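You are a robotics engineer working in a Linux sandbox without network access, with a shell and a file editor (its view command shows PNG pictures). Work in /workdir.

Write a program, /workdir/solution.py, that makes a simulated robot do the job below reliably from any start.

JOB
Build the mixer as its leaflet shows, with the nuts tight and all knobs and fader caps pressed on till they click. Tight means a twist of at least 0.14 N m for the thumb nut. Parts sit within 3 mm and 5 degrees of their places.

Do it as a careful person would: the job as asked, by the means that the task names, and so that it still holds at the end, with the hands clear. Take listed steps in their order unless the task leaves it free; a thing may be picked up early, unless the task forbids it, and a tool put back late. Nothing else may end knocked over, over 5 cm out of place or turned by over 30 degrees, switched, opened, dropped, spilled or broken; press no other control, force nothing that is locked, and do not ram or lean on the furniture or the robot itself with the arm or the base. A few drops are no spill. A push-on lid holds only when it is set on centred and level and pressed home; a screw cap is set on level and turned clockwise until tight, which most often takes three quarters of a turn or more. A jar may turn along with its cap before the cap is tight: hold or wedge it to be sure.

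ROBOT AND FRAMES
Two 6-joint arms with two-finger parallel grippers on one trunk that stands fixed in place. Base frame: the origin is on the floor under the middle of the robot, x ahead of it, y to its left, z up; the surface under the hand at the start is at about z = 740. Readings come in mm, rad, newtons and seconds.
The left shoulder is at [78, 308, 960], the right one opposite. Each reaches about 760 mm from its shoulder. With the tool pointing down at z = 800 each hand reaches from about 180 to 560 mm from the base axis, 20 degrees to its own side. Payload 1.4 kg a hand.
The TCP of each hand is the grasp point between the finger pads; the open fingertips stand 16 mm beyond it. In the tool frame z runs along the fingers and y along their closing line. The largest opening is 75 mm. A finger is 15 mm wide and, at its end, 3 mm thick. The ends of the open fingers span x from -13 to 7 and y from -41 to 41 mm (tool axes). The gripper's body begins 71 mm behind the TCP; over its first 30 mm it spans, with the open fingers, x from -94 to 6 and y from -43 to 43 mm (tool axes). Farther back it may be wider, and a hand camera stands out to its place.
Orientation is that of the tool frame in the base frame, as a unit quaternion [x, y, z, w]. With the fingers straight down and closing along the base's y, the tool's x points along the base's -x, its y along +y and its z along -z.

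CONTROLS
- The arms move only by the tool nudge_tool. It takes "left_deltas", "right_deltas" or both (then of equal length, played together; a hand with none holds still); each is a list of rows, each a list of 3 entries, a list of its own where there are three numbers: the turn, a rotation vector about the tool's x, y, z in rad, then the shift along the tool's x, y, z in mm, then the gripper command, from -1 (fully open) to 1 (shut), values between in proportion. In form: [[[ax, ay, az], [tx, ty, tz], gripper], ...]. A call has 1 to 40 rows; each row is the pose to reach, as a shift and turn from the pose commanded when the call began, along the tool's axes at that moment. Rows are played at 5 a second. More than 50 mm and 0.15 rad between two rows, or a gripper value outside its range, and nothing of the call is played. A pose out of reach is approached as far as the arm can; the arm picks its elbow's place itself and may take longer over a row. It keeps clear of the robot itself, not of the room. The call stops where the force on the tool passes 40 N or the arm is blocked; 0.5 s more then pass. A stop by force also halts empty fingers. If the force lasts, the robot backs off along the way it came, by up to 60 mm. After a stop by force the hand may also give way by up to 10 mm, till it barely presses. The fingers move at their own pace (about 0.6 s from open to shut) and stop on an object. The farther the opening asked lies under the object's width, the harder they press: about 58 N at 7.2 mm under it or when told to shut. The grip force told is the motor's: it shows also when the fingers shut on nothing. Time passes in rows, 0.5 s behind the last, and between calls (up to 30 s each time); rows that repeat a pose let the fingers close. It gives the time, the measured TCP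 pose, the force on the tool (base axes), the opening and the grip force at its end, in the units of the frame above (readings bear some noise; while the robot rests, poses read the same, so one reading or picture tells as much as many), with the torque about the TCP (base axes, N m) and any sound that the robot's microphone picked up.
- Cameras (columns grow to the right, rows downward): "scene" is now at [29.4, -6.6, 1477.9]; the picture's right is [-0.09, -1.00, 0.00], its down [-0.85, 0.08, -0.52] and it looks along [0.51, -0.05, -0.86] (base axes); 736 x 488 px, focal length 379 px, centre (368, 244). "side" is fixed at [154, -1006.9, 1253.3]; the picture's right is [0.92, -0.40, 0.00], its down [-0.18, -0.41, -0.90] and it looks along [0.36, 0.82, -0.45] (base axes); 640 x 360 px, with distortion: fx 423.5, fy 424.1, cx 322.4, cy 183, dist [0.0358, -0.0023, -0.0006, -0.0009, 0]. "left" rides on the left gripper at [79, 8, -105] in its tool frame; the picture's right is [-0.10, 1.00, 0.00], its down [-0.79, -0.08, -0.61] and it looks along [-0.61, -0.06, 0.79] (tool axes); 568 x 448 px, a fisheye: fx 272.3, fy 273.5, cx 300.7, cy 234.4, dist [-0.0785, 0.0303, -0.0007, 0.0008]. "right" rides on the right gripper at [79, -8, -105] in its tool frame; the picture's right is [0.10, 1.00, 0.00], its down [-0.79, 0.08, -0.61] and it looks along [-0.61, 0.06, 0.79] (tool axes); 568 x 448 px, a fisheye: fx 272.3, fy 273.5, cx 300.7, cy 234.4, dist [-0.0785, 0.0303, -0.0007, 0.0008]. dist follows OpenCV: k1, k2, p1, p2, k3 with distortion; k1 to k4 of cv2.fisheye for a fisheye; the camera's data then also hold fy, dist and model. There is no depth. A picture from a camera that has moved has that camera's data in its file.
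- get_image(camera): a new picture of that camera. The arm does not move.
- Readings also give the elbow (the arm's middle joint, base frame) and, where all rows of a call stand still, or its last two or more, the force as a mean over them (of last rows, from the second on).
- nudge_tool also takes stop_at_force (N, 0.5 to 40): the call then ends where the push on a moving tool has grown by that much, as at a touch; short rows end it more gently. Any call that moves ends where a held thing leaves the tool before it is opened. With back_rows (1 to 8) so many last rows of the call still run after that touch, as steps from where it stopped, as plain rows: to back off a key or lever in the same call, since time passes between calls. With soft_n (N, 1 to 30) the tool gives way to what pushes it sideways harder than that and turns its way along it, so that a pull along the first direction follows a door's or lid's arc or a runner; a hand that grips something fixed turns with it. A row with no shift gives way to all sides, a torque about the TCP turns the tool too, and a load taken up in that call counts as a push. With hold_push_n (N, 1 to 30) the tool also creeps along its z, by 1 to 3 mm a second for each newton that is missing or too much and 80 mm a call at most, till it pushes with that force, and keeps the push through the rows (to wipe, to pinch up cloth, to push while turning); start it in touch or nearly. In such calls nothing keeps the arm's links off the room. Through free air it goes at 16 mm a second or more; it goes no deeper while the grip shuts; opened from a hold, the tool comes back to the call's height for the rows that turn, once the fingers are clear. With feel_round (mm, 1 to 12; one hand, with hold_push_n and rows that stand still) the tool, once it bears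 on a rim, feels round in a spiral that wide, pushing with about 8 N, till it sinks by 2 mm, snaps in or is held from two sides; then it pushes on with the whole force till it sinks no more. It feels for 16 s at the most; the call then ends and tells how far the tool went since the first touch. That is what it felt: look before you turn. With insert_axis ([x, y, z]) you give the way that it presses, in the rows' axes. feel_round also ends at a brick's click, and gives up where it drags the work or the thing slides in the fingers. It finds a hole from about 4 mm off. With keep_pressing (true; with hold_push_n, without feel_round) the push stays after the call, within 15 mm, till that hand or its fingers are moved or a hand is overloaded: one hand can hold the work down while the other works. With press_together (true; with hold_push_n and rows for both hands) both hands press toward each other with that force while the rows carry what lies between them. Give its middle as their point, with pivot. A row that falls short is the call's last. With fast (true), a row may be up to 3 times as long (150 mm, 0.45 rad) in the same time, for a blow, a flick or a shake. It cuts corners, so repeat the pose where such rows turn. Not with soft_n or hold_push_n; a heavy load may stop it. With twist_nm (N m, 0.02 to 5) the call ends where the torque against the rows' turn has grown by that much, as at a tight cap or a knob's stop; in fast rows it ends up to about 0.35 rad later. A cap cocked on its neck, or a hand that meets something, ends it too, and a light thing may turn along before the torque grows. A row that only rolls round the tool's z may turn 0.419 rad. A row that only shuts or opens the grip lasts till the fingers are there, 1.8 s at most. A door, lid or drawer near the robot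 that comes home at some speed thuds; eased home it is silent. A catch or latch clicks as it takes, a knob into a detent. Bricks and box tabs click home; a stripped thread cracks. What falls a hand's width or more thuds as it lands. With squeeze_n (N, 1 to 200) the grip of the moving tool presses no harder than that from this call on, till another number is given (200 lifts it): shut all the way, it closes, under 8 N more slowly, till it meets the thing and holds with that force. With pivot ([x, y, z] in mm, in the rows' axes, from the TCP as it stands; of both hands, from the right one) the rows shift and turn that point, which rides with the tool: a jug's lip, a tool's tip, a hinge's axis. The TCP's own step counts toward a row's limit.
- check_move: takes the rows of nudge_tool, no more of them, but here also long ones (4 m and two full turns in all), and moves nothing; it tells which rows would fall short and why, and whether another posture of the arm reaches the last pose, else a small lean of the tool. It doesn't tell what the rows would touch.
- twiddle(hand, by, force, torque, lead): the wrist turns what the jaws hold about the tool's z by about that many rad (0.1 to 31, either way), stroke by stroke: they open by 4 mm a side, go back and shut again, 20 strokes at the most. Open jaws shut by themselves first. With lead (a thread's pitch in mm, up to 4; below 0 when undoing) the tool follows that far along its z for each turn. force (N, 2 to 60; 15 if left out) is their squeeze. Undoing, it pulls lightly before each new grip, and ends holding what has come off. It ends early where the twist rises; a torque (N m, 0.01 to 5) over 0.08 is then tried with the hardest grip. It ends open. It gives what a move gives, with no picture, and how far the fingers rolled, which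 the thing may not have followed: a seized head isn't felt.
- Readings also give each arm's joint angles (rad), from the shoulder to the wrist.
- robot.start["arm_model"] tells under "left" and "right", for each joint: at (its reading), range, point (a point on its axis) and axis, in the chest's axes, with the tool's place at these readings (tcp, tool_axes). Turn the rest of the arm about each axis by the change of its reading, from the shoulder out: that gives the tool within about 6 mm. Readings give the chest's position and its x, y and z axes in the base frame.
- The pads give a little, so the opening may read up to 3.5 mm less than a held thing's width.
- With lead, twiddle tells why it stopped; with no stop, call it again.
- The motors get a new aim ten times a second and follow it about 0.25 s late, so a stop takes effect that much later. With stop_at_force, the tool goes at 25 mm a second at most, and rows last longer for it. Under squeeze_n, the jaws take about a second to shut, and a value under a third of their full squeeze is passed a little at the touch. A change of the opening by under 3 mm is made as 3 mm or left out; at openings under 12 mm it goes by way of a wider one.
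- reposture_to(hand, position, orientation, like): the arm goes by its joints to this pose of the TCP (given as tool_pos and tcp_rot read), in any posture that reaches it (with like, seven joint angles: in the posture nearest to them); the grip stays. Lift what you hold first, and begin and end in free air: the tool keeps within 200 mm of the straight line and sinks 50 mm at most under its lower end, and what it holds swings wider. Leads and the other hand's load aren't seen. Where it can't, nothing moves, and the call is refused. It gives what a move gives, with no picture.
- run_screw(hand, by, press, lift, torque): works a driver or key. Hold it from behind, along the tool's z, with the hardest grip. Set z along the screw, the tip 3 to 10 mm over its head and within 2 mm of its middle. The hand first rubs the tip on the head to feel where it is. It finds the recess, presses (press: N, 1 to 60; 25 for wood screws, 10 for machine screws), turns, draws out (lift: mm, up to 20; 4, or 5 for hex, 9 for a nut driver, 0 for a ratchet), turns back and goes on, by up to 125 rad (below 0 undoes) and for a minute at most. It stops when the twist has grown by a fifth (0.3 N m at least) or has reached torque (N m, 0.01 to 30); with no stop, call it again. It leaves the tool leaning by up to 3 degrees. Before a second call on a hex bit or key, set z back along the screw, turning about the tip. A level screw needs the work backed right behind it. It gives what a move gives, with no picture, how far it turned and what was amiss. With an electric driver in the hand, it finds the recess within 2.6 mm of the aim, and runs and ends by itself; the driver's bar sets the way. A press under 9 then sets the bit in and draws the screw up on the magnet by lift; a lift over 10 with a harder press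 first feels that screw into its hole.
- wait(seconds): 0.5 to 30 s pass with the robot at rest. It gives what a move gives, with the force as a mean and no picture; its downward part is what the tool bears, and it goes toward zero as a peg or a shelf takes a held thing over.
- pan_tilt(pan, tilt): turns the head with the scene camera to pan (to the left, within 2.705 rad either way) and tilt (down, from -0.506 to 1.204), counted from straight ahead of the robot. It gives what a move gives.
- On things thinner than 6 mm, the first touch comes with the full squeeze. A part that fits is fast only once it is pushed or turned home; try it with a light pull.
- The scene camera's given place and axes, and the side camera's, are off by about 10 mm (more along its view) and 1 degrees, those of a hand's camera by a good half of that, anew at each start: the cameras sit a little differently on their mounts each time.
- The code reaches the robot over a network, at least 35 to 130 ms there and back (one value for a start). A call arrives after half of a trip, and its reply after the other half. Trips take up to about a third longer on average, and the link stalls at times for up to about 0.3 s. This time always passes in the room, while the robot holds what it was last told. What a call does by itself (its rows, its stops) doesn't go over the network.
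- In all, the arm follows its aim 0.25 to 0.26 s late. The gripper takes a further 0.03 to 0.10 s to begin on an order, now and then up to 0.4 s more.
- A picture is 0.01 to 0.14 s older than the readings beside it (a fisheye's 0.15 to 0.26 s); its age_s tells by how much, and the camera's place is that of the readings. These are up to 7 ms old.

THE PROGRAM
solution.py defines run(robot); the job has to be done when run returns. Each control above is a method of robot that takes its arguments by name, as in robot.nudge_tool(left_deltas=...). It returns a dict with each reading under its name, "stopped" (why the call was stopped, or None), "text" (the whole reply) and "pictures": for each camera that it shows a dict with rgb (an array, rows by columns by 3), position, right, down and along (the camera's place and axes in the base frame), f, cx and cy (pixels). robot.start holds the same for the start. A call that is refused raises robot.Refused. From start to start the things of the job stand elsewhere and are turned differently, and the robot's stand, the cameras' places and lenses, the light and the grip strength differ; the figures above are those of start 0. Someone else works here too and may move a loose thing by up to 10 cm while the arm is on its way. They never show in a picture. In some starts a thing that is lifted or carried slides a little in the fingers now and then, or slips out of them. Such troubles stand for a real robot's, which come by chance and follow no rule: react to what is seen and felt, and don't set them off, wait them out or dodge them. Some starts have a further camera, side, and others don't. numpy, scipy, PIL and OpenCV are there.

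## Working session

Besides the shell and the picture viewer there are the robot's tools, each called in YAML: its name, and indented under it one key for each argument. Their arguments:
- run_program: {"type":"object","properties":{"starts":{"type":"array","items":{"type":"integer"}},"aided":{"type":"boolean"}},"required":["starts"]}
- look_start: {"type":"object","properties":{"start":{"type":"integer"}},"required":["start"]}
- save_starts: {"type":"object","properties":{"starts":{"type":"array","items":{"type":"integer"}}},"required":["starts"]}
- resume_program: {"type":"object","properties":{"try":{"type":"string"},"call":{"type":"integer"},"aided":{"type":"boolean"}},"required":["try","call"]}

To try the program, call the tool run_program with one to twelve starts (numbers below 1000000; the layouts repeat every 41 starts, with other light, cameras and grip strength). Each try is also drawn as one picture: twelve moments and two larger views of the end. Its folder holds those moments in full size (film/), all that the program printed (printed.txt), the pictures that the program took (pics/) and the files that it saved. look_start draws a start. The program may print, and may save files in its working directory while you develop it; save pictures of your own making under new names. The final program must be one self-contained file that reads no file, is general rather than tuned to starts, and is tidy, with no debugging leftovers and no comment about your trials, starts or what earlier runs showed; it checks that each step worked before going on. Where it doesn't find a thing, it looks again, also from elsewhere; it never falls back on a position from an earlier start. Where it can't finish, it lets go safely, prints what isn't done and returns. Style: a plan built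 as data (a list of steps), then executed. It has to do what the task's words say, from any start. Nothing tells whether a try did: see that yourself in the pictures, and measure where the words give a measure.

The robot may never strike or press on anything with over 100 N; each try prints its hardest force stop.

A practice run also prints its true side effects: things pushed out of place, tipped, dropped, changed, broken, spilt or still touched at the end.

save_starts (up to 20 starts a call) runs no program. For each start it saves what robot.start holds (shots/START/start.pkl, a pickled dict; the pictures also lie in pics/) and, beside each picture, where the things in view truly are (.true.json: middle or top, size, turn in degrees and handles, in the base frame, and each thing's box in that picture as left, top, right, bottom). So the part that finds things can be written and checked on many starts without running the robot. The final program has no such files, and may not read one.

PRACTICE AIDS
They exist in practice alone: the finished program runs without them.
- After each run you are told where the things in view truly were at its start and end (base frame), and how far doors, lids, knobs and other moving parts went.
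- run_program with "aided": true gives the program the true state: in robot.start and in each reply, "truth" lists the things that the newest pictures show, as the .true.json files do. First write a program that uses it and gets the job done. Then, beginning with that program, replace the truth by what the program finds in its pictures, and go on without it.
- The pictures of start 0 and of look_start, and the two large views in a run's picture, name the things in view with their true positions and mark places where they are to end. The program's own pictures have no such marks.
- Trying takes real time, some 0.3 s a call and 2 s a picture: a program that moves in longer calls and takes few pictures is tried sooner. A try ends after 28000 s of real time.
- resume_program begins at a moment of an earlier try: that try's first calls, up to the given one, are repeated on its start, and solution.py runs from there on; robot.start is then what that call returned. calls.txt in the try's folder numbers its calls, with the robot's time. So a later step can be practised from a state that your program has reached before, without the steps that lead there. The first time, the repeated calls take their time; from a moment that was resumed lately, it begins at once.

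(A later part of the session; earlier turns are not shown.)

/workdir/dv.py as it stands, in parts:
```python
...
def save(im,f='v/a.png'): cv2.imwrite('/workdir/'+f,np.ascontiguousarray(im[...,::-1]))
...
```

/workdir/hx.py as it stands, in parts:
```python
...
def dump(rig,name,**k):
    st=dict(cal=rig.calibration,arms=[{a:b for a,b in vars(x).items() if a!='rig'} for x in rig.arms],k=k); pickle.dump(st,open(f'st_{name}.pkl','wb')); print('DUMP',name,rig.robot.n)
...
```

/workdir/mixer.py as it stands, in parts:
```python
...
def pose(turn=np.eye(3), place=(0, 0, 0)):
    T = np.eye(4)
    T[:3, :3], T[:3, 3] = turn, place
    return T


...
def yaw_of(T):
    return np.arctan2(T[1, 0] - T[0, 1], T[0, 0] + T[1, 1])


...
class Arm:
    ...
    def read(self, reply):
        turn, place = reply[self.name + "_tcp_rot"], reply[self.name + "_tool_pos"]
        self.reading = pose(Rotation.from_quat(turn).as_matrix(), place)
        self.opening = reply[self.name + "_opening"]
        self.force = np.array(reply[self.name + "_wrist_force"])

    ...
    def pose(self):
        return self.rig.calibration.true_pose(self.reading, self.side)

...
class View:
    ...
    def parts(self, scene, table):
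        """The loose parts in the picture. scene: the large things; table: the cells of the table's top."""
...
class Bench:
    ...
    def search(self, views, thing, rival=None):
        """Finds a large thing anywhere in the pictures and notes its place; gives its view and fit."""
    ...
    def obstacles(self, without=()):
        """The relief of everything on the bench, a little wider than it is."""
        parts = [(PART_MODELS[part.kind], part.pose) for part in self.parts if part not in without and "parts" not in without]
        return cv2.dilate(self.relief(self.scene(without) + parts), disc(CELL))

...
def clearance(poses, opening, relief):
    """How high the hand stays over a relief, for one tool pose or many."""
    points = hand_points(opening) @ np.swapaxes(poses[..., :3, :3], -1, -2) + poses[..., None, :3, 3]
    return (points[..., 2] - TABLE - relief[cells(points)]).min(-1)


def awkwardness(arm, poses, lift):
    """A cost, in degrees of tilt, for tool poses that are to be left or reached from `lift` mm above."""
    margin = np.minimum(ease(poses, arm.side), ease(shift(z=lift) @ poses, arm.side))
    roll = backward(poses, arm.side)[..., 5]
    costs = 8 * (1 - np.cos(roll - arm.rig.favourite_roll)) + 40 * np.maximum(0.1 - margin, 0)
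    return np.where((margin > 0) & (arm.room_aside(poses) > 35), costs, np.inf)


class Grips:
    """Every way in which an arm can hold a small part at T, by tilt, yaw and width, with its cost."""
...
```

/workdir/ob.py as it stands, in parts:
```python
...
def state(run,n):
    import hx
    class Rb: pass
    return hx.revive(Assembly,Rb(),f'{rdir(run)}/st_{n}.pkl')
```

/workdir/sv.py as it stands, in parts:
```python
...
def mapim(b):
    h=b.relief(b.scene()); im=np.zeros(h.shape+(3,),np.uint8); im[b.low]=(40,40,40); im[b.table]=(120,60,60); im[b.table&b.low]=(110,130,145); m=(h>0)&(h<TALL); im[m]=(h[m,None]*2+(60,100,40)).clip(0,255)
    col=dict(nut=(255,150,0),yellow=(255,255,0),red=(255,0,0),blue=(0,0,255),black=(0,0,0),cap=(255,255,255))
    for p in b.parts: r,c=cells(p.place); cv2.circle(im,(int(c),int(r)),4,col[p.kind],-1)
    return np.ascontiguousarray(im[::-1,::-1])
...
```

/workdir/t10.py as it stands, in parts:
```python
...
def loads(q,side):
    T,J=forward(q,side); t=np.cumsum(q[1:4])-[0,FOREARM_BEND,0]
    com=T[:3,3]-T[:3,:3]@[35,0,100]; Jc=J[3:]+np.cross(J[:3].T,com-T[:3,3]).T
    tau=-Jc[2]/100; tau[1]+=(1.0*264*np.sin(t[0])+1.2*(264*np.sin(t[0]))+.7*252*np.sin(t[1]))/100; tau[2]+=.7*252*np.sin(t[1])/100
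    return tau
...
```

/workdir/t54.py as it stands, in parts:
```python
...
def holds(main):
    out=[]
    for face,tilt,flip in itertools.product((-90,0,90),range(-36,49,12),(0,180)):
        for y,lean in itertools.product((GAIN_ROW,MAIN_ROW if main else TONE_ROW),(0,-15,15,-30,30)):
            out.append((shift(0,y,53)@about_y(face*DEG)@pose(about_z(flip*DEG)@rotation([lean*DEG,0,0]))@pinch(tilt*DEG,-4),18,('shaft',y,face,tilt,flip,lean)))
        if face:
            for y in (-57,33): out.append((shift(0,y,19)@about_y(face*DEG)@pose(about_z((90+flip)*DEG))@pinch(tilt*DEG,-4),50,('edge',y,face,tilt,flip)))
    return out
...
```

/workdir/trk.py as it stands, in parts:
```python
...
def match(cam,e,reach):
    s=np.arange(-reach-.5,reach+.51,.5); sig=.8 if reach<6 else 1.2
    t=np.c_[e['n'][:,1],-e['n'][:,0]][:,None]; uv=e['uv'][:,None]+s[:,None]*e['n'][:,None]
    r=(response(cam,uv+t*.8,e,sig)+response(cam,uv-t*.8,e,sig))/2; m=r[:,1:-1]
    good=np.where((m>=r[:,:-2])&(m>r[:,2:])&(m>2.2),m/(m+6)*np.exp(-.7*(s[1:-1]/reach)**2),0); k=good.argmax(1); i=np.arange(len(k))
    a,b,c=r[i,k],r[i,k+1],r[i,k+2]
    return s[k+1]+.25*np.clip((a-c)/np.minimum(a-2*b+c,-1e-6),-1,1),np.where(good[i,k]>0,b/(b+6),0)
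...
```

```bash
cd /workdir; sed -n 1,144p src/c_models.py | cut -c1-170; cat ob.py; cat t73.py; cat hist.py
```

```text
# ---------------------------------------------------------------- the kit and the fingers
# The mixer's frame has x towards the MAIN side, y towards the GAIN row and z up from its foot.

COLUMNS = (-69, -23, 23, 69)  # CH1, CH2, CH3, MAIN
GAIN_ROW, TONE_ROW, MAIN_ROW, FADER_ROW = 52, 14, -36, -38
STUDS = [(x, y) for x in (-111, 111) for y in (-76, 76)]
RACK_SLOTS = (-66, -22, 22, 66)
RACK_FLOOR, CASE_FLOOR, PLATE_FOOT, PLATE_TOP, STUD_TOP, SHAFT_TOP, LEVER_TOP = 6.0, 8.0, 50.0, 52.0, 60.5, 68.0, 63.0
HANDLE_X, HANDLE_Z = 111.0, 31.0
CARD_LYING = 6.0  # the height of a card's board when it lies flat
SIGNS = (-1, 1)
CREAM = (225, 215, 190)
GROUND = [box((-900, 900), (-900, 900), (-20, 0), (112, 130, 145), tracked=False)]
PLATE_GROUND = [box((-900, 900), (-900, 900), (-20, 0), CREAM, tracked=False)]


def shaft_rows(main):
    return GAIN_ROW, MAIN_ROW if main else TONE_ROW


def card_marks(main):
    """Points on a card, by the colour that shows there."""
    return {"red" if main else "green": [(0, y, z) for y in range(-66, 67, 12) for z in (10, 16, 22)],
            "yellow": [(0, y, 3) for y in range(-24, 25, 8)],
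            "teal": [(0, y + 3 * a, 33 + 3 * b) for y in shaft_rows(main) for a in SIGNS for b in SIGNS]}


def card_model(main, x=0.0, z=0.0):
    board = ((200, 75, 65), (125, 38, 25)) if main else ((70, 125, 75), (40, 58, 25))
    solids = [box(around(x, 1.26), (-72, 72), (z, z + 35.7), *board)]
    solids += [box(around(x, 2.4), (s * 72, s * 80), (z, z + 37.7), (62, 60, 60), (38, 35, 35)) for s in SIGNS]
    for y in shaft_rows(main):
        solids += [box(around(x, 5.85), around(y, 6.9), (z + 26.6, z + 39.5), (55, 90, 95), (40, 58, 52)),
                   cylinder(x, y, 2.5, (z + 39.5, z + 60), (170, 165, 160), (125, 115, 105), sides=10)]
    if not main:
        solids += [box(around(x, 4.7), around(FADER_ROW, 31.9), (z + 28.6, z + 39.7), ANY),
                   box(around(x, 1.2), around(FADER_ROW, 4), (z + 39.7, z + 55), ANY)]
    return solids


def stray_model(main):
    """A card that is in no slot shows its gold contacts, too."""
    return card_model(main) + [box(around(0, 1.3), (-28, 28), (0, 6), (190, 175, 80), (190, 175, 80))]


def rack_model():
    solids = [box((-88.2, 88.2), (-83.1, 83.1), (0, RACK_FLOOR), (155, 115, 75))]
    for a, b in zip((-89.5, *RACK_SLOTS), (*RACK_SLOTS, 89.5)):
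        solids += [box((a + 1.6, b - 1.6), around(s * 64, 4.9), (RACK_FLOOR, 26), (190, 140, 90), (110, 70, 35))
                   for s in SIGNS]
    return solids


def case_model():
    wall, red = ((80, 80, 82), (48, 48, 50)), (175, 50, 40)
    solids = [box((-122, 122), (-86, 86), (2, CASE_FLOOR), (35, 105, 55))]
    for s in SIGNS:
        solids += [box((-126.7, 126.7), (s * 85.9, s * 89.5), (2, PLATE_FOOT), *wall),
                   box((s * 122, s * 126.7), (-86, 86), (2, PLATE_FOOT), *wall),
                   box((s * 126.7, s * 137.1), (-90.7, 90.7), (2, 48.4), (125, 85, 60))]
        for x in COLUMNS:
            main = x == COLUMNS[-1]
            solids.append(box(around(x + s * 4.7, 1.75), (-29.6, 29.6), (CASE_FLOOR, 12.8), red if main else (40, 40, 40)))
            solids += [box(around(x + s * 6.2, 1.6), around(end * 78.9, 7.2), (CASE_FLOOR, 42.3), red if main else (200, 195, 175))
                       for end in SIGNS]
    for x, y in STUDS:
        solids += [cylinder(x, y, 5.5, (CASE_FLOOR, PLATE_FOOT), (170, 170, 170), ANY, sides=6, tracked=False),
                   cylinder(x, y, 1.9, (PLATE_FOOT, STUD_TOP), ANY, sides=8)]
    return solids


def plate_model(z=0.0, hole=(85, 100, 110)):
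    face = (z + 2, z + 2.02)
    solids = [box((-125, 125), (-90, 90), (z, face[0]), CREAM, CREAM)]
    for x in COLUMNS:
        main = x == COLUMNS[-1]
        solids += [cylinder(x, y, 4.35, face, hole, flat=True) for y in shaft_rows(main)]
        if not main:
            solids.append(box(around(x, 2.7), around(FADER_ROW, 28), face, hole, flat=True))
    solids += [cylinder(x, y, 3.4, face, hole, flat=True) for x, y in STUDS]
    for k, lamp in enumerate([(170, 60, 50), (200, 160, 60)] + [(75, 130, 70)] * 4):
        solids += [box(around(x, 3.1), around(23.1 - 5.83 * k, 1.6), face, lamp, flat=True) for x in (64, 74)]
    for x in (-HANDLE_X, HANDLE_X):
        solids += [cylinder(x, y, 5, (face[0], z + 30), ANY, sides=6, tracked=False) for y in (-32, 32)]
        solids.append(box(around(x, 4), (-36, 36), around(z + HANDLE_Z, 4), ANY, tracked=False))
    return solids


def round_model(profile, colour, vivid=True):
    """A turned part from its (radius, height) steps."""
    return [cylinder(0, 0, *zip(a, b), colour, colour, sides=20, vivid=vivid) for a, b in zip(profile, profile[1:])]


KNOB = ((8.5, 0), (8.5, 15.6), (7.1, 18))
PART_MODELS = {
    "nut": [cylinder(0, 0, 6.5, (0, 4.4), ANY), cylinder(0, 0, 9.6, (4.4, 13), ANY, sides=20),
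            cylinder(0, 0, 3.1, (13, 13.02), ANY, flat=True)],
    "red": round_model(KNOB, (140, 30, 28)),
    "blue": round_model(KNOB, (35, 65, 140)),
    "yellow": round_model(KNOB, (160, 125, 20)),
    "black": round_model(((14, 0), (14, 15.6), (12.6, 18)), (30, 30, 32), vivid=False),
    "cap": [box((-6.6, 6.6), (-11.9, 11.9), (0, 12.4), (215, 205, 195), (85, 85, 85)),
            box((-6.4, 6.4), (-0.6, 0.6), (12.4, 12.42), (60, 55, 50), flat=True)],
}


class Seat:
    """The place of a nut, knob or cap on the mixer, and the pin (stud, shaft or lever) that takes it."""

    def __init__(self, kind, x, y):
        self.kind, self.home = kind, shift(x, y, PLATE_TOP if kind == "nut" else PLATE_TOP + 2)
        self.top = shift(x, y, {"nut": STUD_TOP, "cap": LEVER_TOP}.get(kind, SHAFT_TOP))
        self.fast = False


def closed_model():
    """What shows of the mixer once the faceplate is on."""
    solids = [box((-126.7, 126.7), (-89.5, 89.5), (2, PLATE_FOOT), (48, 48, 50), (48, 48, 50), tracked=False)]
    solids += [box((s * 126.7, s * 137.1), (-90.7, 90.7), (2, 48.4), (125, 85, 60)) for s in SIGNS]
    solids += [cylinder(x, y, 1.9, (PLATE_TOP, STUD_TOP), ANY, sides=8) for x, y in STUDS]
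    for x in COLUMNS:
        main = x == COLUMNS[-1]
        solids += [cylinder(x, y, 2.5, (PLATE_TOP, SHAFT_TOP), (170, 165, 160), (125, 115, 105), sides=10)
                   for y in shaft_rows(main)]
        if not main:
            solids.append(box(around(x, 1.2), around(FADER_ROW, 4), (PLATE_TOP, LEVER_TOP), ANY))
    return solids + plate_model(PLATE_FOOT, (70, 65, 55))


# A finger's sections from tip to root, in the tool's frame: z, x from, x to, y from, y to.
FINGER = ((16, -4.7, 7.2, 0, 2.6), (-8.9, -24.8, 6.5, 0.3, 7.4), (-48, -65.8, 7.2, 4.2, 22.9), (-70, -89, 7, 4, 24))
# The outermost points of the gripper's body and of its camera.
HAND_CORNERS = np.array([(x, s * y, z, 1) for x, y, z in ((-97, 46, -68), (9, 46, -68), (112, 24, -119)) for s in SIGNS])


def finger_model(opening):
    solids = []
    for s in SIGNS:
        rings = [[(x, s * (opening / 2 + y), z) for x, y in ((x0, y0), (x1, y0), (x1, y1), (0.3 * x0 + 0.7 * x1, y1))]
                 for z, x0, x1, y0, y1 in FINGER]
        solids += [Solid(rings[k + 1], rings[k], (30, 30, 32), (30, 30, 32), tracked=k < 2) for k in range(3)]
    return solids


# offline bench from the survey that ended at call n of a run
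from dv import *
from sv import Stub,mapim
def bench_at(run,n,racked=range(4),carded=(),closed=False):
    A=allrecords(run); R=[r for r in A if n-23<=r['n']<=n]; after=[r for r in A if r['n']>n]
    rig=Rig(Stub(shot(0))); b=Bench(rig); b.racked=set(racked); b.carded=set(carded); b.closed=closed
    for k,T in (after[0] if after else R[-1])['things'].items(): rig.calibration.put(k,T)
    views=[rview(run,r) for r in R]; b.map_table(views); b.parts=agreed([p for v in views for p in v.parts(b.scene(),b.table)])
    return b,views
def first_bench(run):
    R=[r for r in allrecords(run) if r['n']<=24][:14]; rig=Rig(Stub(shot(0))); b=Bench(rig); views=[]
    for r in R:
        a=getattr(rig,r['name']); a.tool_in_camera=r['tic']; a.reading,a.opening=r['tool'],r['opening']; a.table_tint=r['tint']; a.picture=lambda r=r:load(run,r['id']); views.append(View(a))
    b.take_in(views); return b,views
def state(run,n):
    import hx
    class Rb: pass
    return hx.revive(Assembly,Rb(),f'{rdir(run)}/st_{n}.pkl')
from dv import *
import sys
run=sys.argv[1]; ns=list(map(int,sys.argv[2:]))
A=allrecords(run); ims=[]
for n in ns:
    r=min(A,key=lambda r:abs(r['n']-n)); v=rview(run,r); print(r['n'],r['id'],r['tool'][:3,3],r['opening'])
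    ims.append(draw(v.picture,[],k=1.2))
save(np.hstack(ims))
import json,sys,numpy as np
# history of the things whose name contains a word: prints changes
run,word=sys.argv[1:3]; a,b=(map(int,sys.argv[3:5]) if len(sys.argv)>3 else (0,9999)); seen=[]
for l in open(f'/workdir/runs/{run}/log.jsonl'):
    d=json.loads(l)
    for t in d['r'].get('truth') or []:
        if word in t['name']:
            k=np.r_[t['centre'],t.get('tilt',0)/3]
            if all(np.linalg.norm(k-s)>6 for s in seen):
                seen.append(k)
                if a<=d['n']<=b and t['centre'][2]<790: print(d['n'],t['name'],t['centre'],t['yaw'],t.get('tilt'),t.get('foot_top_z'))
```

```bash
cd /workdir; grep -n "SURVEY\|drag_case\|set_down\|draw_in" runs/055_start65/out.txt | cut -c1-420 | head -30; sed -n 1,60p sv.py | cut -c1-200
```

```text
6:SURVEY #23 case(525.0,-102.3,740.0;90.6) rack(534.5,216.0,740.0;-105.9) plate(560.2,-451.6,740.0;108.8) yellow(378,-44) red(371,-299) nut(369,-116) cap(398,251) red(362,132) red(312,-33) cap(288,-119) blue(355,-235) black(278,-233) blue(314,31) nut(270,71) nut(311,107) nut(313,-362) blue(313,246) cap(359,-503) cap(754,175)
8:[29-38] set_down L(op30.2) (310.0,175.0,740.0;-90.0) -> 
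10:[44-51] set_down R(op31.5) (310.0,-290.0,740.0;-90.0) -> 
12:[58-65] set_down L(op29.9) (370.0,160.0,740.0;-90.0) -> 
14:[72-80] set_down R(op30.2) (265.0,-5.0,740.0;-90.0) -> 
16:[87-95] set_down L(op29.9) (265.0,145.0,740.0;-90.0) -> 
18:[102-110] set_down L(op31.5) (310.0,295.0,740.0;-90.0) -> 
27:[110-138] drag_case path60>(410.0,-30.0,740.0;-90.0) -> 
36:[138-167] drag_case path32>(410.0,-30.0,740.0;-90.0) -> 
307:[877-877] draw_in RAISED Trouble('the cap part is out of reach')
326:SURVEY #903 case(405.9,-29.5,740.0;-90.3) rack(535.5,210.9,740.0;-105.9) cap(288,-122)
327:[903-903] draw_in RAISED Trouble('the cap part is out of reach')
346:SURVEY #925 case(405.6,-30.0,740.0;-90.4) rack(535.0,210.5,740.0;74.2) cap(288,-122) cap(760,170)
347:[925-925] draw_in RAISED Trouble('the cap part is out of reach')
367:SURVEY #947 case(405.3,-30.7,740.0;-90.4) rack(535.1,209.2,740.0;74.0) cap(288,-122)
368:[947-947] draw_in RAISED Trouble('the cap part is out of reach')
387:SURVEY #969 case(405.4,-30.9,740.0;-90.4) rack(535.3,208.6,740.0;-106.1) cap(287,-122)
388:[969-969] draw_in RAISED Trouble('the cap part is out of reach')
407:SURVEY #991 case(405.4,-30.8,740.0;-90.4) rack(535.3,209.2,740.0;74.0) cap(287,-122)
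408:[991-991] draw_in RAISED Trouble('the cap part is out of reach')
426:SURVEY #1013 case(405.3,-30.8,740.0;-90.5) rack(535.4,208.9,740.0;-106.1) cap(287,-122)
427:[1013-1013] draw_in RAISED Trouble('the cap part is out of reach')
import sys,time
from dv import *
class Stub:
    Refused=KeyError
    def __init__(s,st): s.start=st
def offline(path,s):
    d=pickle.load(open(path,'rb')); st=d.get('start') or shot(s); rig=Rig(Stub(st)); views=[]
    for a in rig.arms: a.tool_in_camera=d['tic'][a.name]
    for name,reading,op,pic in d['pics']:
        a=getattr(rig,name); a.reading,a.opening=reading,op; a.picture=lambda pic=pic:Picture(pic); views.append(View(a))
    return d,rig,views
def mapim(b):
    h=b.relief(b.scene()); im=np.zeros(h.shape+(3,),np.uint8); im[b.low]=(40,40,40); im[b.table]=(120,60,60); im[b.table&b.low]=(110,130,145); m=(h>0)&(h<TALL); im[m]=(h[m,None]*2+(60,100,40)).clip(0,
    col=dict(nut=(255,150,0),yellow=(255,255,0),red=(255,0,0),blue=(0,0,255),black=(0,0,0),cap=(255,255,255))
    for p in b.parts: r,c=cells(p.place); cv2.circle(im,(int(c),int(r)),4,col[p.kind],-1)
    return np.ascontiguousarray(im[::-1,::-1])
def report(d,b):
    tr=d['truth']; g=lambda n:[t for t in tr if t['name']==n][0]
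    for n,k,off in(('main card','rack',-22),('mixer case','case',0),('faceplate','plate',0)):
        t=g(n); e=gap_between(on_table(*t['centre'][:2],t['yaw']*DEG)@shift(off),b.place(k)); print(k,e[3:5].round(0),round(e[2]/DEG,1),end='; ')
    print({k:[round(float(p.weight),1) for p in b.parts if p.kind==k] for k in PART_MODELS})
    for t in tr:
        k=t['name'].split()[0].replace('thumb','nut')
        if k in PART_MODELS:
            e=min([norm(p.place-t['centre'][:2]) for p in b.parts if p.kind==k]+[999])
            if e>25: print('  MISS',k,t['centre'],round(e))
if __name__=='__main__':
    ims=[]
    for f in sorted(glob.glob(f'runs/{sys.argv[1]}*/survey.pkl')):
        s=int(f.split('start')[1].split('/')[0])
        if sys.argv[2:] and str(s) not in sys.argv[2:]: continue
        d,rig,views=offline(f,s); b=Bench(rig); t=time.time()
        try: b.take_in(views)
        except Trouble as e: print(s,e); continue
        print(s,'%.0fs'%(time.time()-t),end=' '); report(d,b); ims.append(mapim(b)); pickle.dump({k:v for k,v in vars(b).items() if k!='rig'},open(f'/workdir/v/bench{s}.pkl','wb'))
    save(mont(ims,3))
```

```bash
cd /workdir; cat > t77.py <<'E'
from ob import *
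w=state('055_start65','s903'); b=w.bench; P=w.planner
part=b.parts[0]; print(part.pose[:3,3], yaw_of(part.pose)/DEG)
relief=b.obstacles([part])
for arm in w.rig.arms:
    g=Grips(arm,'cap',part.pose,relief,8)
    aw=awkwardness(arm,part.pose@g.holds,8)
    print(arm.name,'finite',np.isfinite(g.costs).sum(),'aw',np.isfinite(aw).sum())
    for ti in range(len(TILTS)):
        print(int(round(TILTS[ti]/DEG)),[[ ('%5.1f'%clearance(part.pose@g.holds[ti,j,k],g.widths[k]+12,relief) if np.isfinite(aw[ti,j,k]) else '    -') for k in range(2)] for j in range(g.holds.shape[1])])
im=mapim(b); save(cv2.resize(im,None,fx=2,fy=2,interpolation=0))
E
python3 t77.py
```

```text
[ 287.85 -121.74  740.04] -40.36388942786378
left finite 0 aw 30
0 [['    -', '-35.5'], ['    -', '-10.5']]
4 [['    -', '-33.9'], ['-33.9', '-10.8']]
8 [['    -', '-23.7'], ['-32.5', '-11.3']]
12 [['    -', '    -'], ['-31.1', '-19.0']]
16 [['    -', '    -'], ['-29.8', '-19.5']]
20 [['    -', '    -'], ['-305.4', '-20.1']]
24 [['    -', '    -'], ['-315.8', '-20.8']]
28 [['    -', '    -'], ['-326.5', '-29.6']]
32 [['    -', '    -'], ['-337.5', '-30.3']]
36 [['    -', '    -'], ['-348.8', '-31.1']]
40 [['    -', '    -'], ['-360.4', '-33.8']]
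44 [['    -', '    -'], ['-372.2', '-44.2']]
48 [['    -', '    -'], ['-384.0', '-56.0']]
52 [['    -', '    -'], ['-395.9', '-67.9']]
right finite 0 aw 31
0 [[' -8.5', '-35.5'], ['-35.5', '    -']]
4 [['-18.5', '-33.9'], ['-33.9', '    -']]
8 [['-18.7', '-23.7'], ['-32.5', '    -']]
12 [['-19.0', '-21.9'], ['-31.1', '    -']]
16 [['-28.1', '-20.3'], ['-29.8', '    -']]
20 [['-28.5', '-18.9'], ['-305.4', '    -']]
24 [['-29.0', ' -5.9'], ['-315.8', '    -']]
28 [['    -', ' -4.4'], ['-326.5', '    -']]
32 [['    -', ' -3.2'], ['-337.5', '    -']]
36 [['    -', '-348.8'], ['-348.8', '    -']]
40 [['    -', '    -'], ['-360.4', '    -']]
44 [['    -', '    -'], ['-372.2', '    -']]
48 [['    -', '    -'], ['-384.0', '    -']]
52 [['    -', '    -'], ['-395.9', '    -']]
```

View /workdir/v/a.png

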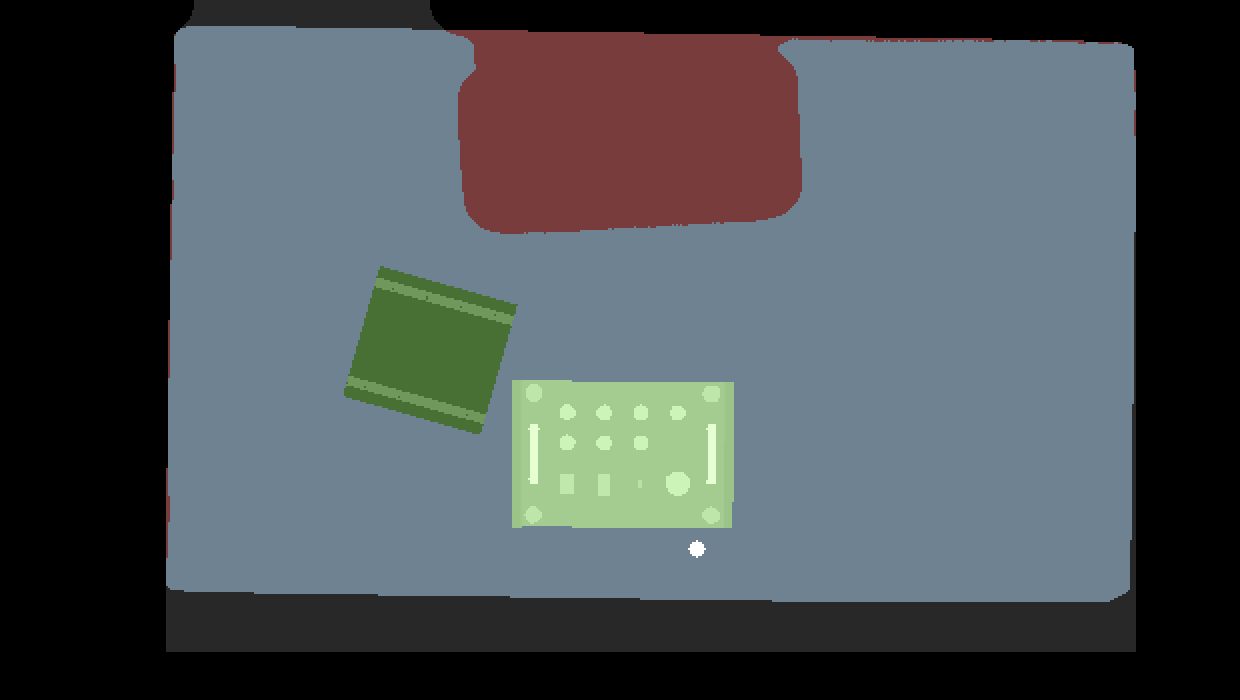

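```bash
cd /workdir; awk '/STEP thumb nut 2/{f=1} f{print} /SURVEY/{if(f)exit}' runs/055_start98/out.txt | cut -c1-220 | head -60
```

```text
STEP thumb nut 2 #335 t645
[335-341] pick nut(457,179) T(l,-1,w19,tilt8) -> 
    see case l #343 q0.84 664  jump [-0.9  0.3] res [-2.   0.7  0.2] [ 0.2  0.1 -0.1]
    see case l #346 q0.81 686  jump [-0.3  0.1] res [-0.6  0.4  0.9] [ 0.1  0.  -0. ]
[341-346] hover L(op17.6) case (-111.0,76.0,60.5;0.0) 12 2.00 -> (433.5,0.2,740.9;-89.7)
    held (0.2,3.7,-1.1)
    held (0.5,0.6,-0.1)
    held (-0.8,-0.5,-1.2)
[341-355] thread L(op16.6) nut@-111,76 -> (433.5,0.2,740.9;-89.7)
    see case l #360 q0.72 450  jump [0.4 0.6] res [1.  1.5 0.7] [ 0.  -0.   0.1]
[360-360] height_on_pin vl (41.2,28.6,293.4;-41.0) nut@-111,76 -> 
    see case l #362 q0.68 697  jump [-0.6  0. ] res [-0.8 -0.7  1.4] [-0.1 -0.2 -0.1]
[362-362] height_on_pin vl (-5.8,-85.9,254.0;-147.3) nut@-111,76 -> 
    see case r #365 q0.81 627  jump [0.5 0. ] res [ 0.6 -0.   1.7] [ 0.2  0.  -0. ]
[365-365] height_on_pin vr (-1.0,-102.7,239.1;144.0) nut@-111,76 -> 
thumb nut 2: the nut part has not stayed on its pin
[365-366] free_hands -> 
    see case r #388 q0.81 637  jump [ 0.1 -0. ] res [1.2 0.3 1.7] [ 0.1 -0.2  0. ]
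    see case r #388 q0.81 567  jump [-0.1 -0.2] res [-0.4 -0.7  2. ] [ 0.1 -0.  -0. ]
    see case r #388 q0.85 502  jump [-0.2 -0.4] res [ 0.7 -0.4  1.1] [ 0.4 -0.4  0.1]
    see case r #388 q0.82 383  jump [-0.2 -0.3] res [-0.2 -1.1  0.1] [ 0.2 -0.4  0.1]
    see case l #388 q0.89 385  jump [-0.2 -0.2] res [ 3.6  0.2 -0.9] [ 0.  -0.5  0.3]
    see case l #388 q0.86 488  jump [ 0.  -0.1] res [ 0.2 -1.2  0.8] [-0.2 -0.1 -0.1]
    see case l #388 q0.75 505  jump [0.1 0. ] res [1.2 1.4 1.1] [ 0.1 -0.1  0.1]
    see case l #388 q0.78 520  jump [-0.1  0.1] res [-1.4  0.7  1.4] [ 0.1 -0.1 -0.2]
    see case l #388 q0.75 654  jump [-0.  0.] res [-0.1  0.1  1. ] [ 0.2 -0.1 -0.1]
    see rack l #388 q0.89 349  jump [-0.2 -0.6] res [-0.6 -1.2  1.1] [ 0.2 -0.   0. ]
    see rack l #388 q0.83 211  jump [-0.2 -0.3] res [-0.4  2.1 -1.3] [ 0.4 -0.1  0.3]
    see rack l #388 q0.89 361  jump [ 0.  -0.2] res [-0.2  0.6  1.3] [0.4 0.  0.1]
    see rack l #388 q0.84 300  jump [0.  0.2] res [0.8 1.7 1.4] [ 0.1 -0.2  0.1]
    see rack l #388 q0.91 294  jump [0.1 0.1] res [-0.2  0.7 -0.1] [-0.1  0.  -0. ]
    see rack l #388 q0.90 240  jump [-0.1 -0. ] res [-1.4 -0.2 -0.1] [-0.   0.1 -0.2]
    see rack l #388 q0.94 240  jump [-0.1 -0. ] res [-0.3 -0.9  0.6] [ 0.   0.  -0.2]
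SURVEY #388 case(433.9,-0.8,740.0;-89.8) rack(634.6,284.5,740.0;-96.4) cap(446,249) cap(488,-214) yellow(369,244) nut(469,-285) cap(420,-188) nut(417,-248) red(367,187) blue(359,-187) red(355,-309) blue(354,-246) black(4
```

```bash
cd /workdir; cat > t78.py <<'E'
import glob,re,collections
# all thread episodes: kind, touches, outcome
rows=[]
for f in sorted(glob.glob('runs/04[5-9]*/out.txt')+glob.glob('runs/05*/out.txt')):
    L=open(f).read().split('\n'); cur=[]
    for i,l in enumerate(L):
        m=re.match(r'    held \((.*)\)',l)
        if m: cur.append(tuple(map(float,m.group(1).split(','))))
        m=re.match(r'\[(\d+)-(\d+)\] thread (.*)',l)
        if m:
            kind=re.search(r'(nut|red|blue|yellow|black|cap)',m.group(3)); 
            nxt=[x for x in L[i+1:i+14] if 'height_on_pin' in x]
            rows.append((f.split('/')[1],m.group(1),kind.group(1) if kind else '?',cur,'RAISED' in l,nxt[0].split('->')[-1] if nxt else '')); cur=[]
import pickle; pickle.dump(rows,open('thr.pkl','wb'))
nuts=[r for r in rows if r[2]=='nut']
print(len(nuts),collections.Counter(len(r[3]) for r in nuts),sum(r[4] for r in nuts))
for r in nuts:
    if r[3]: print(r[0][:3],r[0][9:],r[1],len(r[3]),r[3][-1],[t[2] for t in r[3][:-1]][-5:],'RAISED' if r[4] else '',r[5])
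E
python3 t78.py | awk 'NR==1 || NR%2==0' | cut -c1-130
```

```text
47 Counter({2: 19, 4: 12, 3: 11, 8: 2, 10: 1, 6: 1, 5: 1}) 1
050 50 398 3 (-0.2, -0.1, -2.2) [-1.1, -0.0]   7.21
050 50 515 4 (-2.0, -0.7, -2.0) [-2.1, -0.1, -0.1]   6.65
050 59 310 2 (-1.0, -0.1, -2.4) [-1.4]   6.92
050 59 424 2 (-0.1, -0.2, -2.1) [-0.0]   6.36
050 60 319 4 (-1.4, -0.2, -2.4) [-0.6, -0.2, -0.3]   7.18
050 60 452 8 (-0.9, -0.6, -1.3) [-0.1, -0.1, -0.1, -0.1, -0.1]   6.81
050 61 341 3 (-1.3, 0.5, -2.1) [-1.2, -0.1]   5.87
050 61 464 2 (1.7, -0.4, -2.4) [1.7]   4.94
050 62 322 3 (-0.4, -0.3, -2.2) [1.5, -0.2]   6.38
050 62 438 2 (-1.5, -0.4, -2.0) [-0.0]   6.44
050 63 354 2 (-0.6, -0.2, -2.1) [-0.7]   6.39
050 63 464 2 (-1.0, -0.1, -2.1) [-0.5]   6.36
055 64 330 4 (-2.4, 0.2, -1.1) [-1.8, 0.8, 0.7]   7.35
055 64 468 4 (-1.9, -0.7, -2.3) [-0.4, -0.2, -0.1]   6.28
055 65 312 4 (-1.6, 0.2, -2.2) [-0.0, -0.1, -0.0]   5.48
055 65 434 2 (-1.6, -0.5, -2.1) [-1.3]   7.10
055 83 291 4 (-1.1, 0.8, -1.9) [0.7, 0.1, 0.1]   6.14
055 83 426 2 (0.1, 0.0, -2.1) [-0.0]   5.52
055 84 285 2 (-1.0, 0.7, -1.9) [-2.1]   6.99
055 84 399 2 (-1.7, 0.1, -2.1) [-0.4]   6.07
055 98 283 2 (-2.1, -0.3, -2.4) [-1.0]   7.16
055 98 463 3 (-3.6, 0.9, -5.6) [4.8, 4.4] RAISED 
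055 99 375 4 (-1.6, 0.4, -1.8) [-1.4, 0.2, 0.2]   6.72
055 99 498 3 (0.0, 0.3, -1.8) [1.6, 1.5]   4.81
```

```bash
cd /workdir; python3 - <<'E'
import json,numpy as np
for l in open('runs/055_start98/log.jsonl'):
    d=json.loads(l)
    if 340<=d['n']<=361:
        r=d['r']; ts=[t for t in r.get('truth') or [] if 'nut' in t['name'] and t['centre'][2]>785]
        print(d['n'],d['call'][:5],r.get('left_opening'),r.get('left_tool_pos'),r.get('left_wrist_force'),[(t['centre'],t.get('tilt')) for t in ts if t['centre'][0]>480],r.get('extra'))
E
python3 t73.py 055_start98 346 349 352 355
```

```text
340 nudge 31.6 [455.2, 184.2, 758.0] [-1.1, 0.1, 0.3] [] []
341 nudge 17.6 [454.3, 184.5, 757.4] [2.3, -0.9, 0.9] [] []
342 nudge 17.6 [513.7, 116.4, 840.3] [-6.0, 2.8, -0.5] [([516.0, 117.0, 829.0], 0)] []
343 get_i None None None [([516.0, 117.0, 829.0], 0)] ['taken']
344 nudge 17.6 [508.2, 117.9, 828.2] [3.7, -1.3, -1.4] [([510.0, 119.0, 816.0], 0)] []
345 nudge 17.6 [508.9, 118.2, 830.3] [0.1, -0.3, -1.2] [([511.0, 119.0, 818.0], 0)] []
346 get_i None None None [([511.0, 119.0, 818.0], 0)] ['taken']
347 nudge 17.6 [509.4, 122.6, 825.8] [3.3, -0.8, -0.7] [([511.0, 121.0, 814.0], 0)] []
348 nudge 17.6 [509.8, 122.5, 818.0] [3.7, -1.4, 6.3] [([512.0, 122.0, 807.0], 1)] []
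349 get_i None None None [([512.0, 122.0, 807.0], 1)] ['taken']
350 nudge 17.6 [510.3, 118.5, 824.4] [0.2, -1.2, 1.1] [([513.0, 119.0, 813.0], 0)] []
351 nudge 17.6 [510.0, 119.3, 817.2] [-2.8, 0.4, 7.3] [([512.0, 119.0, 807.0], 1)] []
352 get_i None None None [([512.0, 119.0, 807.0], 1)] ['taken']
353 nudge 17.6 [509.3, 118.6, 823.2] [0.6, -0.7, 0.0] [([512.0, 119.0, 812.0], 0)] []
354 nudge 16.6 [508.5, 118.1, 816.7] [4.4, -0.8, 6.7] [([505.0, 120.0, 806.0], 8)] []
355 get_i None None None [([505.0, 120.0, 806.0], 8)] ['taken']
356 nudge 16.6 [511.7, 125.1, 812.2] [-7.8, 3.5, 1.9] [([515.0, 127.0, 802.0], 6)] []
357 nudge 16.6 [512.1, 125.6, 813.2] [-2.4, 0.9, -0.9] [([516.0, 127.0, 803.0], 6)] []
358 nudge 29.7 [512.1, 125.5, 813.3] [-0.5, 0.4, -0.2] [([516.0, 127.0, 800.0], 18)] []
359 nudge 29.7 [513.2, 126.3, 835.4] [0.3, 0.1, -0.1] [([516.0, 127.0, 800.0], 18)] []
360 get_i None None None [([516.0, 127.0, 800.0], 18)] ['taken']
361 nudge 29.7 [419.2, 26.6, 889.2] [0.0, 0.4, -0.9] [([516.0, 127.0, 800.0], 18)] []
346 392 [506.96 111.63 830.92] 17.6
349 395 [508.11 115.94 818.63] 17.6
352 398 [508.23 112.75 817.78] 17.6
355 401 [506.71 111.58 817.27] 16.6
```

View /workdir/v/a.png

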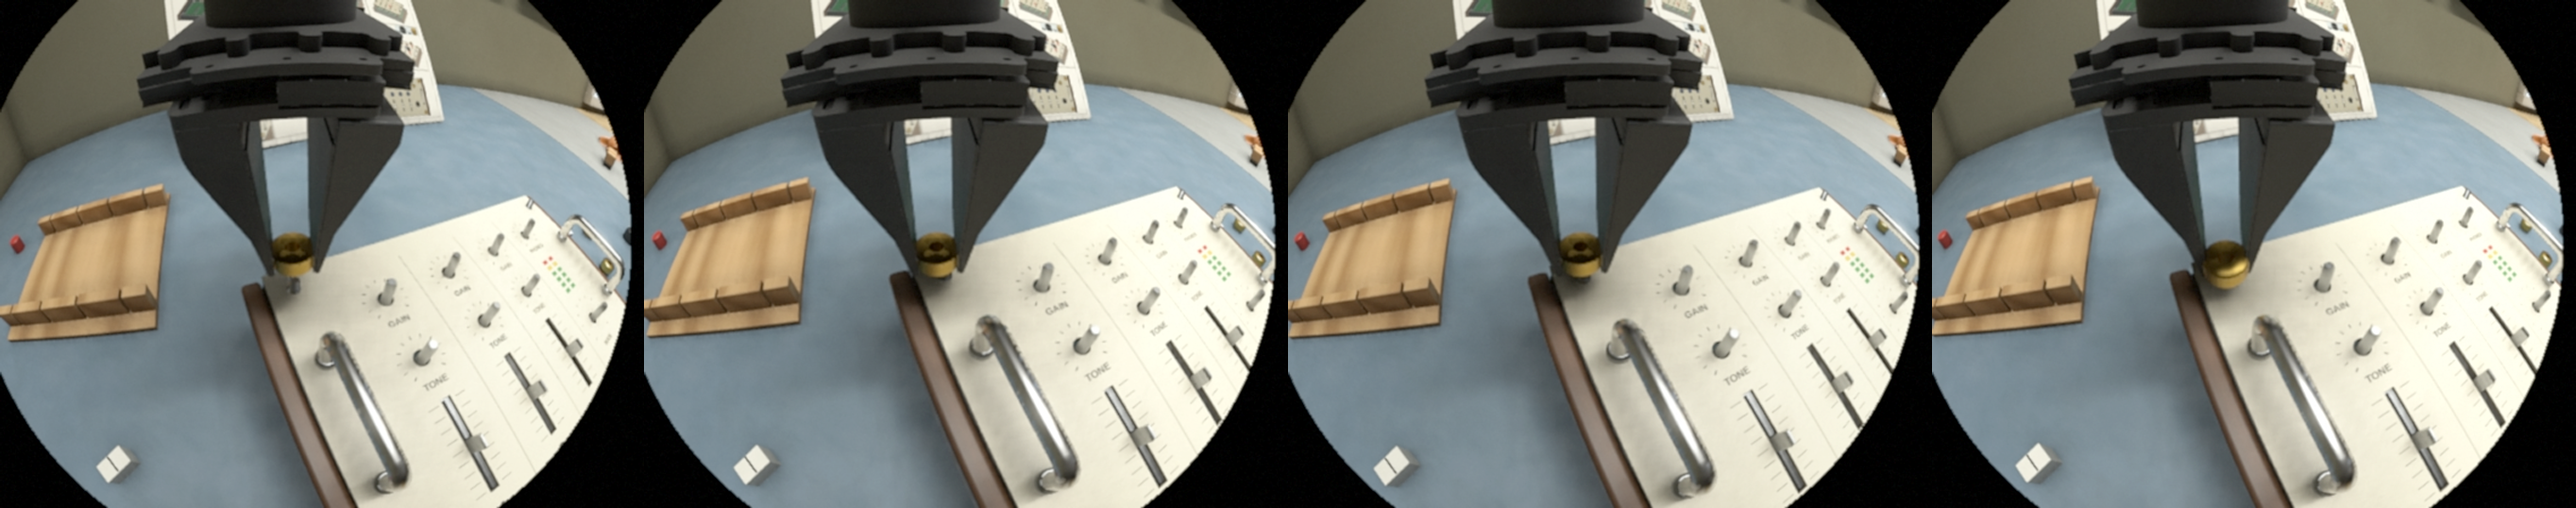

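```bash
cd /workdir; cat > t79.py <<'E'
import json,glob,numpy as np
from scipy.spatial.transform import Rotation as R
# jumps of the opening or of a held thing in the hand while gripping
for f in sorted(glob.glob('runs/04[3-9]*/log.jsonl')+glob.glob('runs/05[05]*/log.jsonl')):
    prev={}; ev=[]
    for l in open(f):
        d=json.loads(l); r=d['r']
        if d['call']!='nudge_tool': continue
        for s in('left','right'):
            op=r[s+'_opening']; F=r[s+'_gripper_force']; p=np.array(r[s+'_tool_pos']); Q=R.from_quat(r[s+'_tcp_rot']).as_matrix()
            if F<20 or op<0.3: prev.pop(s,None); continue
            ts=[t for t in r.get('truth') or [] if ('knob' in t['name'] or 'nut' in t['name'] or 'cap' in t['name']) and np.linalg.norm(np.array(t['centre'])-p)<28]
            t=min(ts,key=lambda t:np.linalg.norm(np.array(t['centre'])-p)) if ts else None
            loc=Q.T@(np.array(t['centre'])-p) if t else None
            if s in prev and op>11:
                o,l0=prev[s]
                j=np.linalg.norm(loc-l0) if loc is not None and l0 is not None else 0
                if abs(op-o)>0.45 or j>4.5: ev.append('%d:%s %.1f>%.1f j%s t%s'%(d['n'],t['name'][:4] if t else '?',o,op,(loc-l0).round() if j else '',t and t.get('tilt')))
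            prev[s]=(op,loc)
    if ev: print(f.split('/')[1],'; '.join(ev)[:400])
E
python3 t79.py
```

```text
047_start47 63:blue 16.0>16.0 j[-3. -3. -2.] t1; 158:thum 17.6>17.2 j[-2.  5. -1.] t1; 189:blue 16.0>16.0 j[-4. -3. -2.] t1; 206:blue 16.0>16.0 j[-4.  7. -0.] t1
047_start48 60:blue 16.2>16.2 j[ 2.  5. -1.] t0; 76:red  16.2>16.2 j[-2. -6. -0.] t0
047_start50 96:thum 17.0>17.0 j[-4.  0.  1.] t0
047_start52 30:red  16.0>16.0 j[ 3. -3. -2.] t0; 58:thum 18.0>18.0 j[ 0.  7. -1.] t1; 100:blue 16.0>16.0 j[-1.  6. -0.] t1
048_start53 33:thum 17.7>17.7 j[5. 1. 1.] t0; 87:blue 15.9>15.9 j[ -4. -17.   0.] t0; 101:thum 17.2>17.2 j[ -3. -20.   2.] t1; 114:red  16.4>16.4 j[ -0. -14.  -3.] t0; 127:blue 16.4>16.4 j[ -8. -16.   1.] t0
048_start54 59:red  16.0>16.0 j[-2.  6. -0.] t0; 109:red  16.3>16.3 j[-8. 18. -1.] t0; 125:thum 16.7>16.7 j[-4. 12.  0.] t1; 206:thum 17.0>17.0 j[-4.  1. -0.] t0
049_start50 130:thum 17.0>17.0 j[-4. -1.  1.] t0
049_start54 45:red  16.0>16.0 j[-2.  7. -0.] t0; 75:red  16.3>16.3 j[-8. 12. -1.] t0; 138:thum 17.0>17.0 j[-3. 11.  0.] t1; 180:thum 16.7>16.7 j[-4.  2. -1.] t1
049_start56 109:blue 16.2>16.2 j[ 0.  5. -5.] t1; 138:thum 17.7>17.7 j[ 1.  6. -2.] t1
049_start57 83:blue 16.0>16.0 j[ 2.  6. -1.] t0; 148:thum 17.9>17.9 j[ 5.  9. -1.] t0
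049_start58 111:red  16.0>16.0 j[13.  7. -1.] t0; 139:blue 16.0>16.0 j[12. 15.  0.] t0; 152:blue 16.2>16.2 j[-10.  -4.  -0.] t0
050_start50 130:thum 17.0>17.0 j[-5.  0.  2.] t0; 414:thum 17.8>17.8 j[ 3. -3. -2.] t0; 427:thum 17.4>16.6 j[ 6. -1. -1.] t0; 428:thum 16.6>17.0 j[-7.  1.  1.] t0; 429:thum 17.0>16.6 j[ 7. -1. -1.] t0; 430:thum 16.6>16.6 j[-6.  1.  1.] t0; 431:thum 16.6>16.6 j[ 7. -1. -2.] t0; 432:thum 16.6>16.6 j[-7.  1.  1.] t0; 433:thum 16.6>16.6 j[ 8. -1. -1.] t0; 434:thum 16.6>16.6 j[-7.  1.  2.] t0; 435:thum 16.6>16.6 j
050_start59 47:thum 16.9>16.9 j[-6. -3. -1.] t1; 75:blue 16.1>16.1 j[ -1. -12.  -2.] t1; 311:thum 16.9>16.9 j[-9. 15.  3.] t3; 322:thum 16.7>16.7 j[10. -8. -0.] t0; 333:thum 18.0>18.0 j[13. -5.  0.] t0; 334:thum 18.0>16.9 j[-12.   5.  -0.] t0; 335:thum 16.9>16.9 j[12. -5.  0.] t0; 336:thum 16.9>17.8 j[-13.   5.   1.] t0; 337:thum 17.8>17.8 j[14. -5. -1.] t0; 338:thum 17.8>17.8 j[-13.   5.   0.] t0; 339:thum 1
050_start60 320:thum 18.1>17.9 j[ 3. -5. -0.] t1; 344:thum 17.9>17.9 j[-6.  2.  1.] t0; 355:thum 16.7>16.7 j[-5.  1.  4.] t0; 356:thum 16.7>17.9 j[ 4. -0. -4.] t0; 357:thum 17.9>17.7 j[-4.  0.  4.] t0; 358:thum 17.7>17.9 j[ 5. -1. -3.] t0; 359:thum 17.9>17.9 j[-5.  1.  3.] t0; 360:thum 17.9>16.9 j[ 6. -0. -4.] t0; 361:thum 16.9>16.7 j[-5. -1.  5.] t0; 362:thum 16.7>17.9 j[ 5.  1. -3.] t0; 363:thum 17.9>17.9 j
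050_start61 118:thum 16.8>16.8 j[ 0.  9. -1.] t0; 342:thum 16.8>16.8 j[ 6. -8. -1.] t1; 357:thum 16.8>16.8 j[-12.   9.  -0.] t0; 370:thum 18.0>18.0 j[-12.   5.   2.] t0; 371:thum 18.0>18.0 j[12. -5. -1.] t0; 372:thum 18.0>18.0 j[-12.   5.   2.] t0; 373:thum 18.0>18.0 j[12. -5. -1.] t0; 374:thum 18.0>18.0 j[-12.   6.   1.] t0; 375:thum 18.0>17.7 j[12. -6. -1.] t0; 376:thum 17.7>17.4 j[-12.   5.   2.] t0; 377:t
050_start62 56:blue 15.8>15.8 j[10. -0. -5.] t1; 82:red  16.1>16.1 j[-4.  6. -2.] t1; 121:blue 15.8>15.8 j[-2. 10. -1.] t1; 358:thum 16.8>16.8 j[-4. -0.  2.] t0; 361:thum 16.8>16.8 j[ 4. -0. -2.] t0; 362:thum 16.8>16.8 j[-5. -0.  2.] t0; 363:thum 16.8>16.8 j[ 5.  0. -0.] t0; 364:thum 16.8>16.8 j[-5. -0.  1.] t0; 365:thum 16.8>16.8 j[ 4. -0. -2.] t0; 366:thum 16.8>16.8 j[-4.  0.  3.] t0; 370:thum 16.8>17.5 j[-
050_start63 47:thum 17.5>16.8 j[13.  1.  4.] t0; 61:red  16.2>16.2 j[  3. -10.  -0.] t0; 74:red  16.0>16.0 j[-8.  7.  1.] t0; 366:thum 17.7>16.7 j[-3.  3. -2.] t0; 377:thum 18.0>17.9 j[-5.  3.  1.] t0; 378:thum 17.9>18.0 j[ 4. -3. -1.] t0; 380:thum 17.9>17.9 j[ 4. -3. -0.] t0; 381:thum 17.9>17.9 j[-4.  3.  0.] t0; 382:thum 17.9>17.9 j[ 4. -4. -0.] t0; 383:thum 17.9>17.7 j[-3.  4.  1.] t0; 384:thum 17.7>17.7 j
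055_start64 33:blue 15.8>15.8 j[-3.  7. -2.] t0; 124:thum 18.0>18.0 j[-4. 18. -2.] t1; 369:thum 18.0>18.0 j[-2. -3.  3.] t0; 379:thum 17.7>17.1 j[-2. -2.  2.] t0; 388:thum 16.7>17.7 j[-2.  0. -1.] t0; 437:thum 18.0>17.1 j[-2.  1. -2.] t0; 439:thum 17.1>17.7 j[-3.  2. -1.] t0; 443:thum 17.7>17.1 j[-2.  2.  0.] t0; 445:thum 16.7>17.7 j[-2.  2. -1.] t0; 451:thum 16.7>18.0 j[-1.  2. -0.] t0; 454:thum 17.7>16.7 j[
055_start65 45:thum 17.4>17.4 j[-1. 14.  1.] t0; 103:thum 17.7>17.4 j[-4. -9.  1.] t0; 313:thum 16.9>16.9 j[  9. -24.   3.] t0; 348:thum 16.9>16.6 j[ 21. -14.   1.] t0; 349:thum 16.6>16.9 j[-21.  14.  -1.] t0; 350:thum 16.9>16.9 j[ 22. -13.   0.] t0; 351:thum 16.9>16.9 j[-21.  13.   1.] t0; 352:thum 16.9>16.9 j[ 21. -13.  -1.] t0; 353:thum 16.9>16.6 j[-21.  13.   1.] t0; 354:thum 16.6>16.6 j[ 21. -13.  -0.] t
055_start83 48:red  15.9>15.9 j[-3. -1. -4.] t0; 313:thum 18.0>17.4 j[ 0.  0. -1.] t0; 315:thum 17.4>16.8 j[ 5. -3. -3.] t0; 327:thum 18.0>18.0 j[ 7. -3. -2.] t0; 328:thum 18.0>18.0 j[-7.  2.  1.] t0; 329:thum 18.0>18.0 j[ 8. -2. -1.] t0; 330:thum 18.0>17.7 j[-7.  3.  3.] t0; 331:thum 17.7>17.7 j[ 6. -2. -3.] t0; 332:thum 17.7>17.7 j[-7.  2.  3.] t0; 333:thum 17.7>17.7 j[ 7. -2. -2.] t0; 334:thum 17.7>17.7 j[
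055_start84 30:red  15.6>15.6 j[-8.  9. -2.] t1; 58:thum 16.9>16.9 j[-2. 10. -1.] t0; 112:blue 16.1>16.1 j[-3.  4.  0.] t0; 310:thum 17.4>16.9 j[ 2. -0.  0.] t0; 311:thum 16.9>17.9 j[-2.  1. -1.] t0; 314:thum 17.7>16.9 j[ 3.  0. -0.] t0; 315:thum 16.9>17.9 j[-3. -1. -0.] t0; 319:thum 17.7>16.9 j[-2. -1.  0.] t0; 321:thum 16.9>17.9 j[-2. -0.  0.] t0; 324:thum 17.7>16.9 j[2. 1. 1.] t0; 325:thum 16.9>17.7 j[-1. 
055_start98 60:blue 16.1>16.1 j[-2.  4. -1.] t0; 73:blue 15.8>15.8 j[-11.  -4.  -4.] t0; 102:red  15.9>15.9 j[-3.  6. -1.] t0; 115:thum 17.8>17.8 j[-2.  7. -1.] t0; 312:thum 17.8>16.9 j[ 1. -2. -1.] t0; 314:thum 16.9>17.8 j[ 0. -2.  0.] t0; 318:thum 17.6>16.9 j[ 2. -2.  0.] t0; 320:thum 16.6>17.8 j[-0. -3. -0.] t0; 324:thum 17.6>16.6 j[ 1. -3.  1.] t0; 326:thum 16.6>17.8 j[ 1. -3.  0.] t0; 329:thum 17.8>16.6 
055_start99 62:red  16.3>16.3 j[-8. -5.  1.] t0; 92:blue 16.3>16.3 j[-10. -11.   1.] t0; 107:blue 16.3>16.3 j[-3. 16. -1.] t0; 312:thum 17.8>17.8 j[-8. 15.  2.] t0; 329:thum 17.8>17.0 j[-1.  1. -1.] t0; 331:thum 17.0>16.6 j[ 20. -14.  -2.] t0; 343:thum 18.1>18.1 j[22. -6. -4.] t0; 344:thum 18.1>17.4 j[-21.   6.   3.] t0; 345:thum 17.4>17.0 j[22. -6. -3.] t0; 346:thum 17.0>17.8 j[-22.   6.   5.] t0; 347:thum 1
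```

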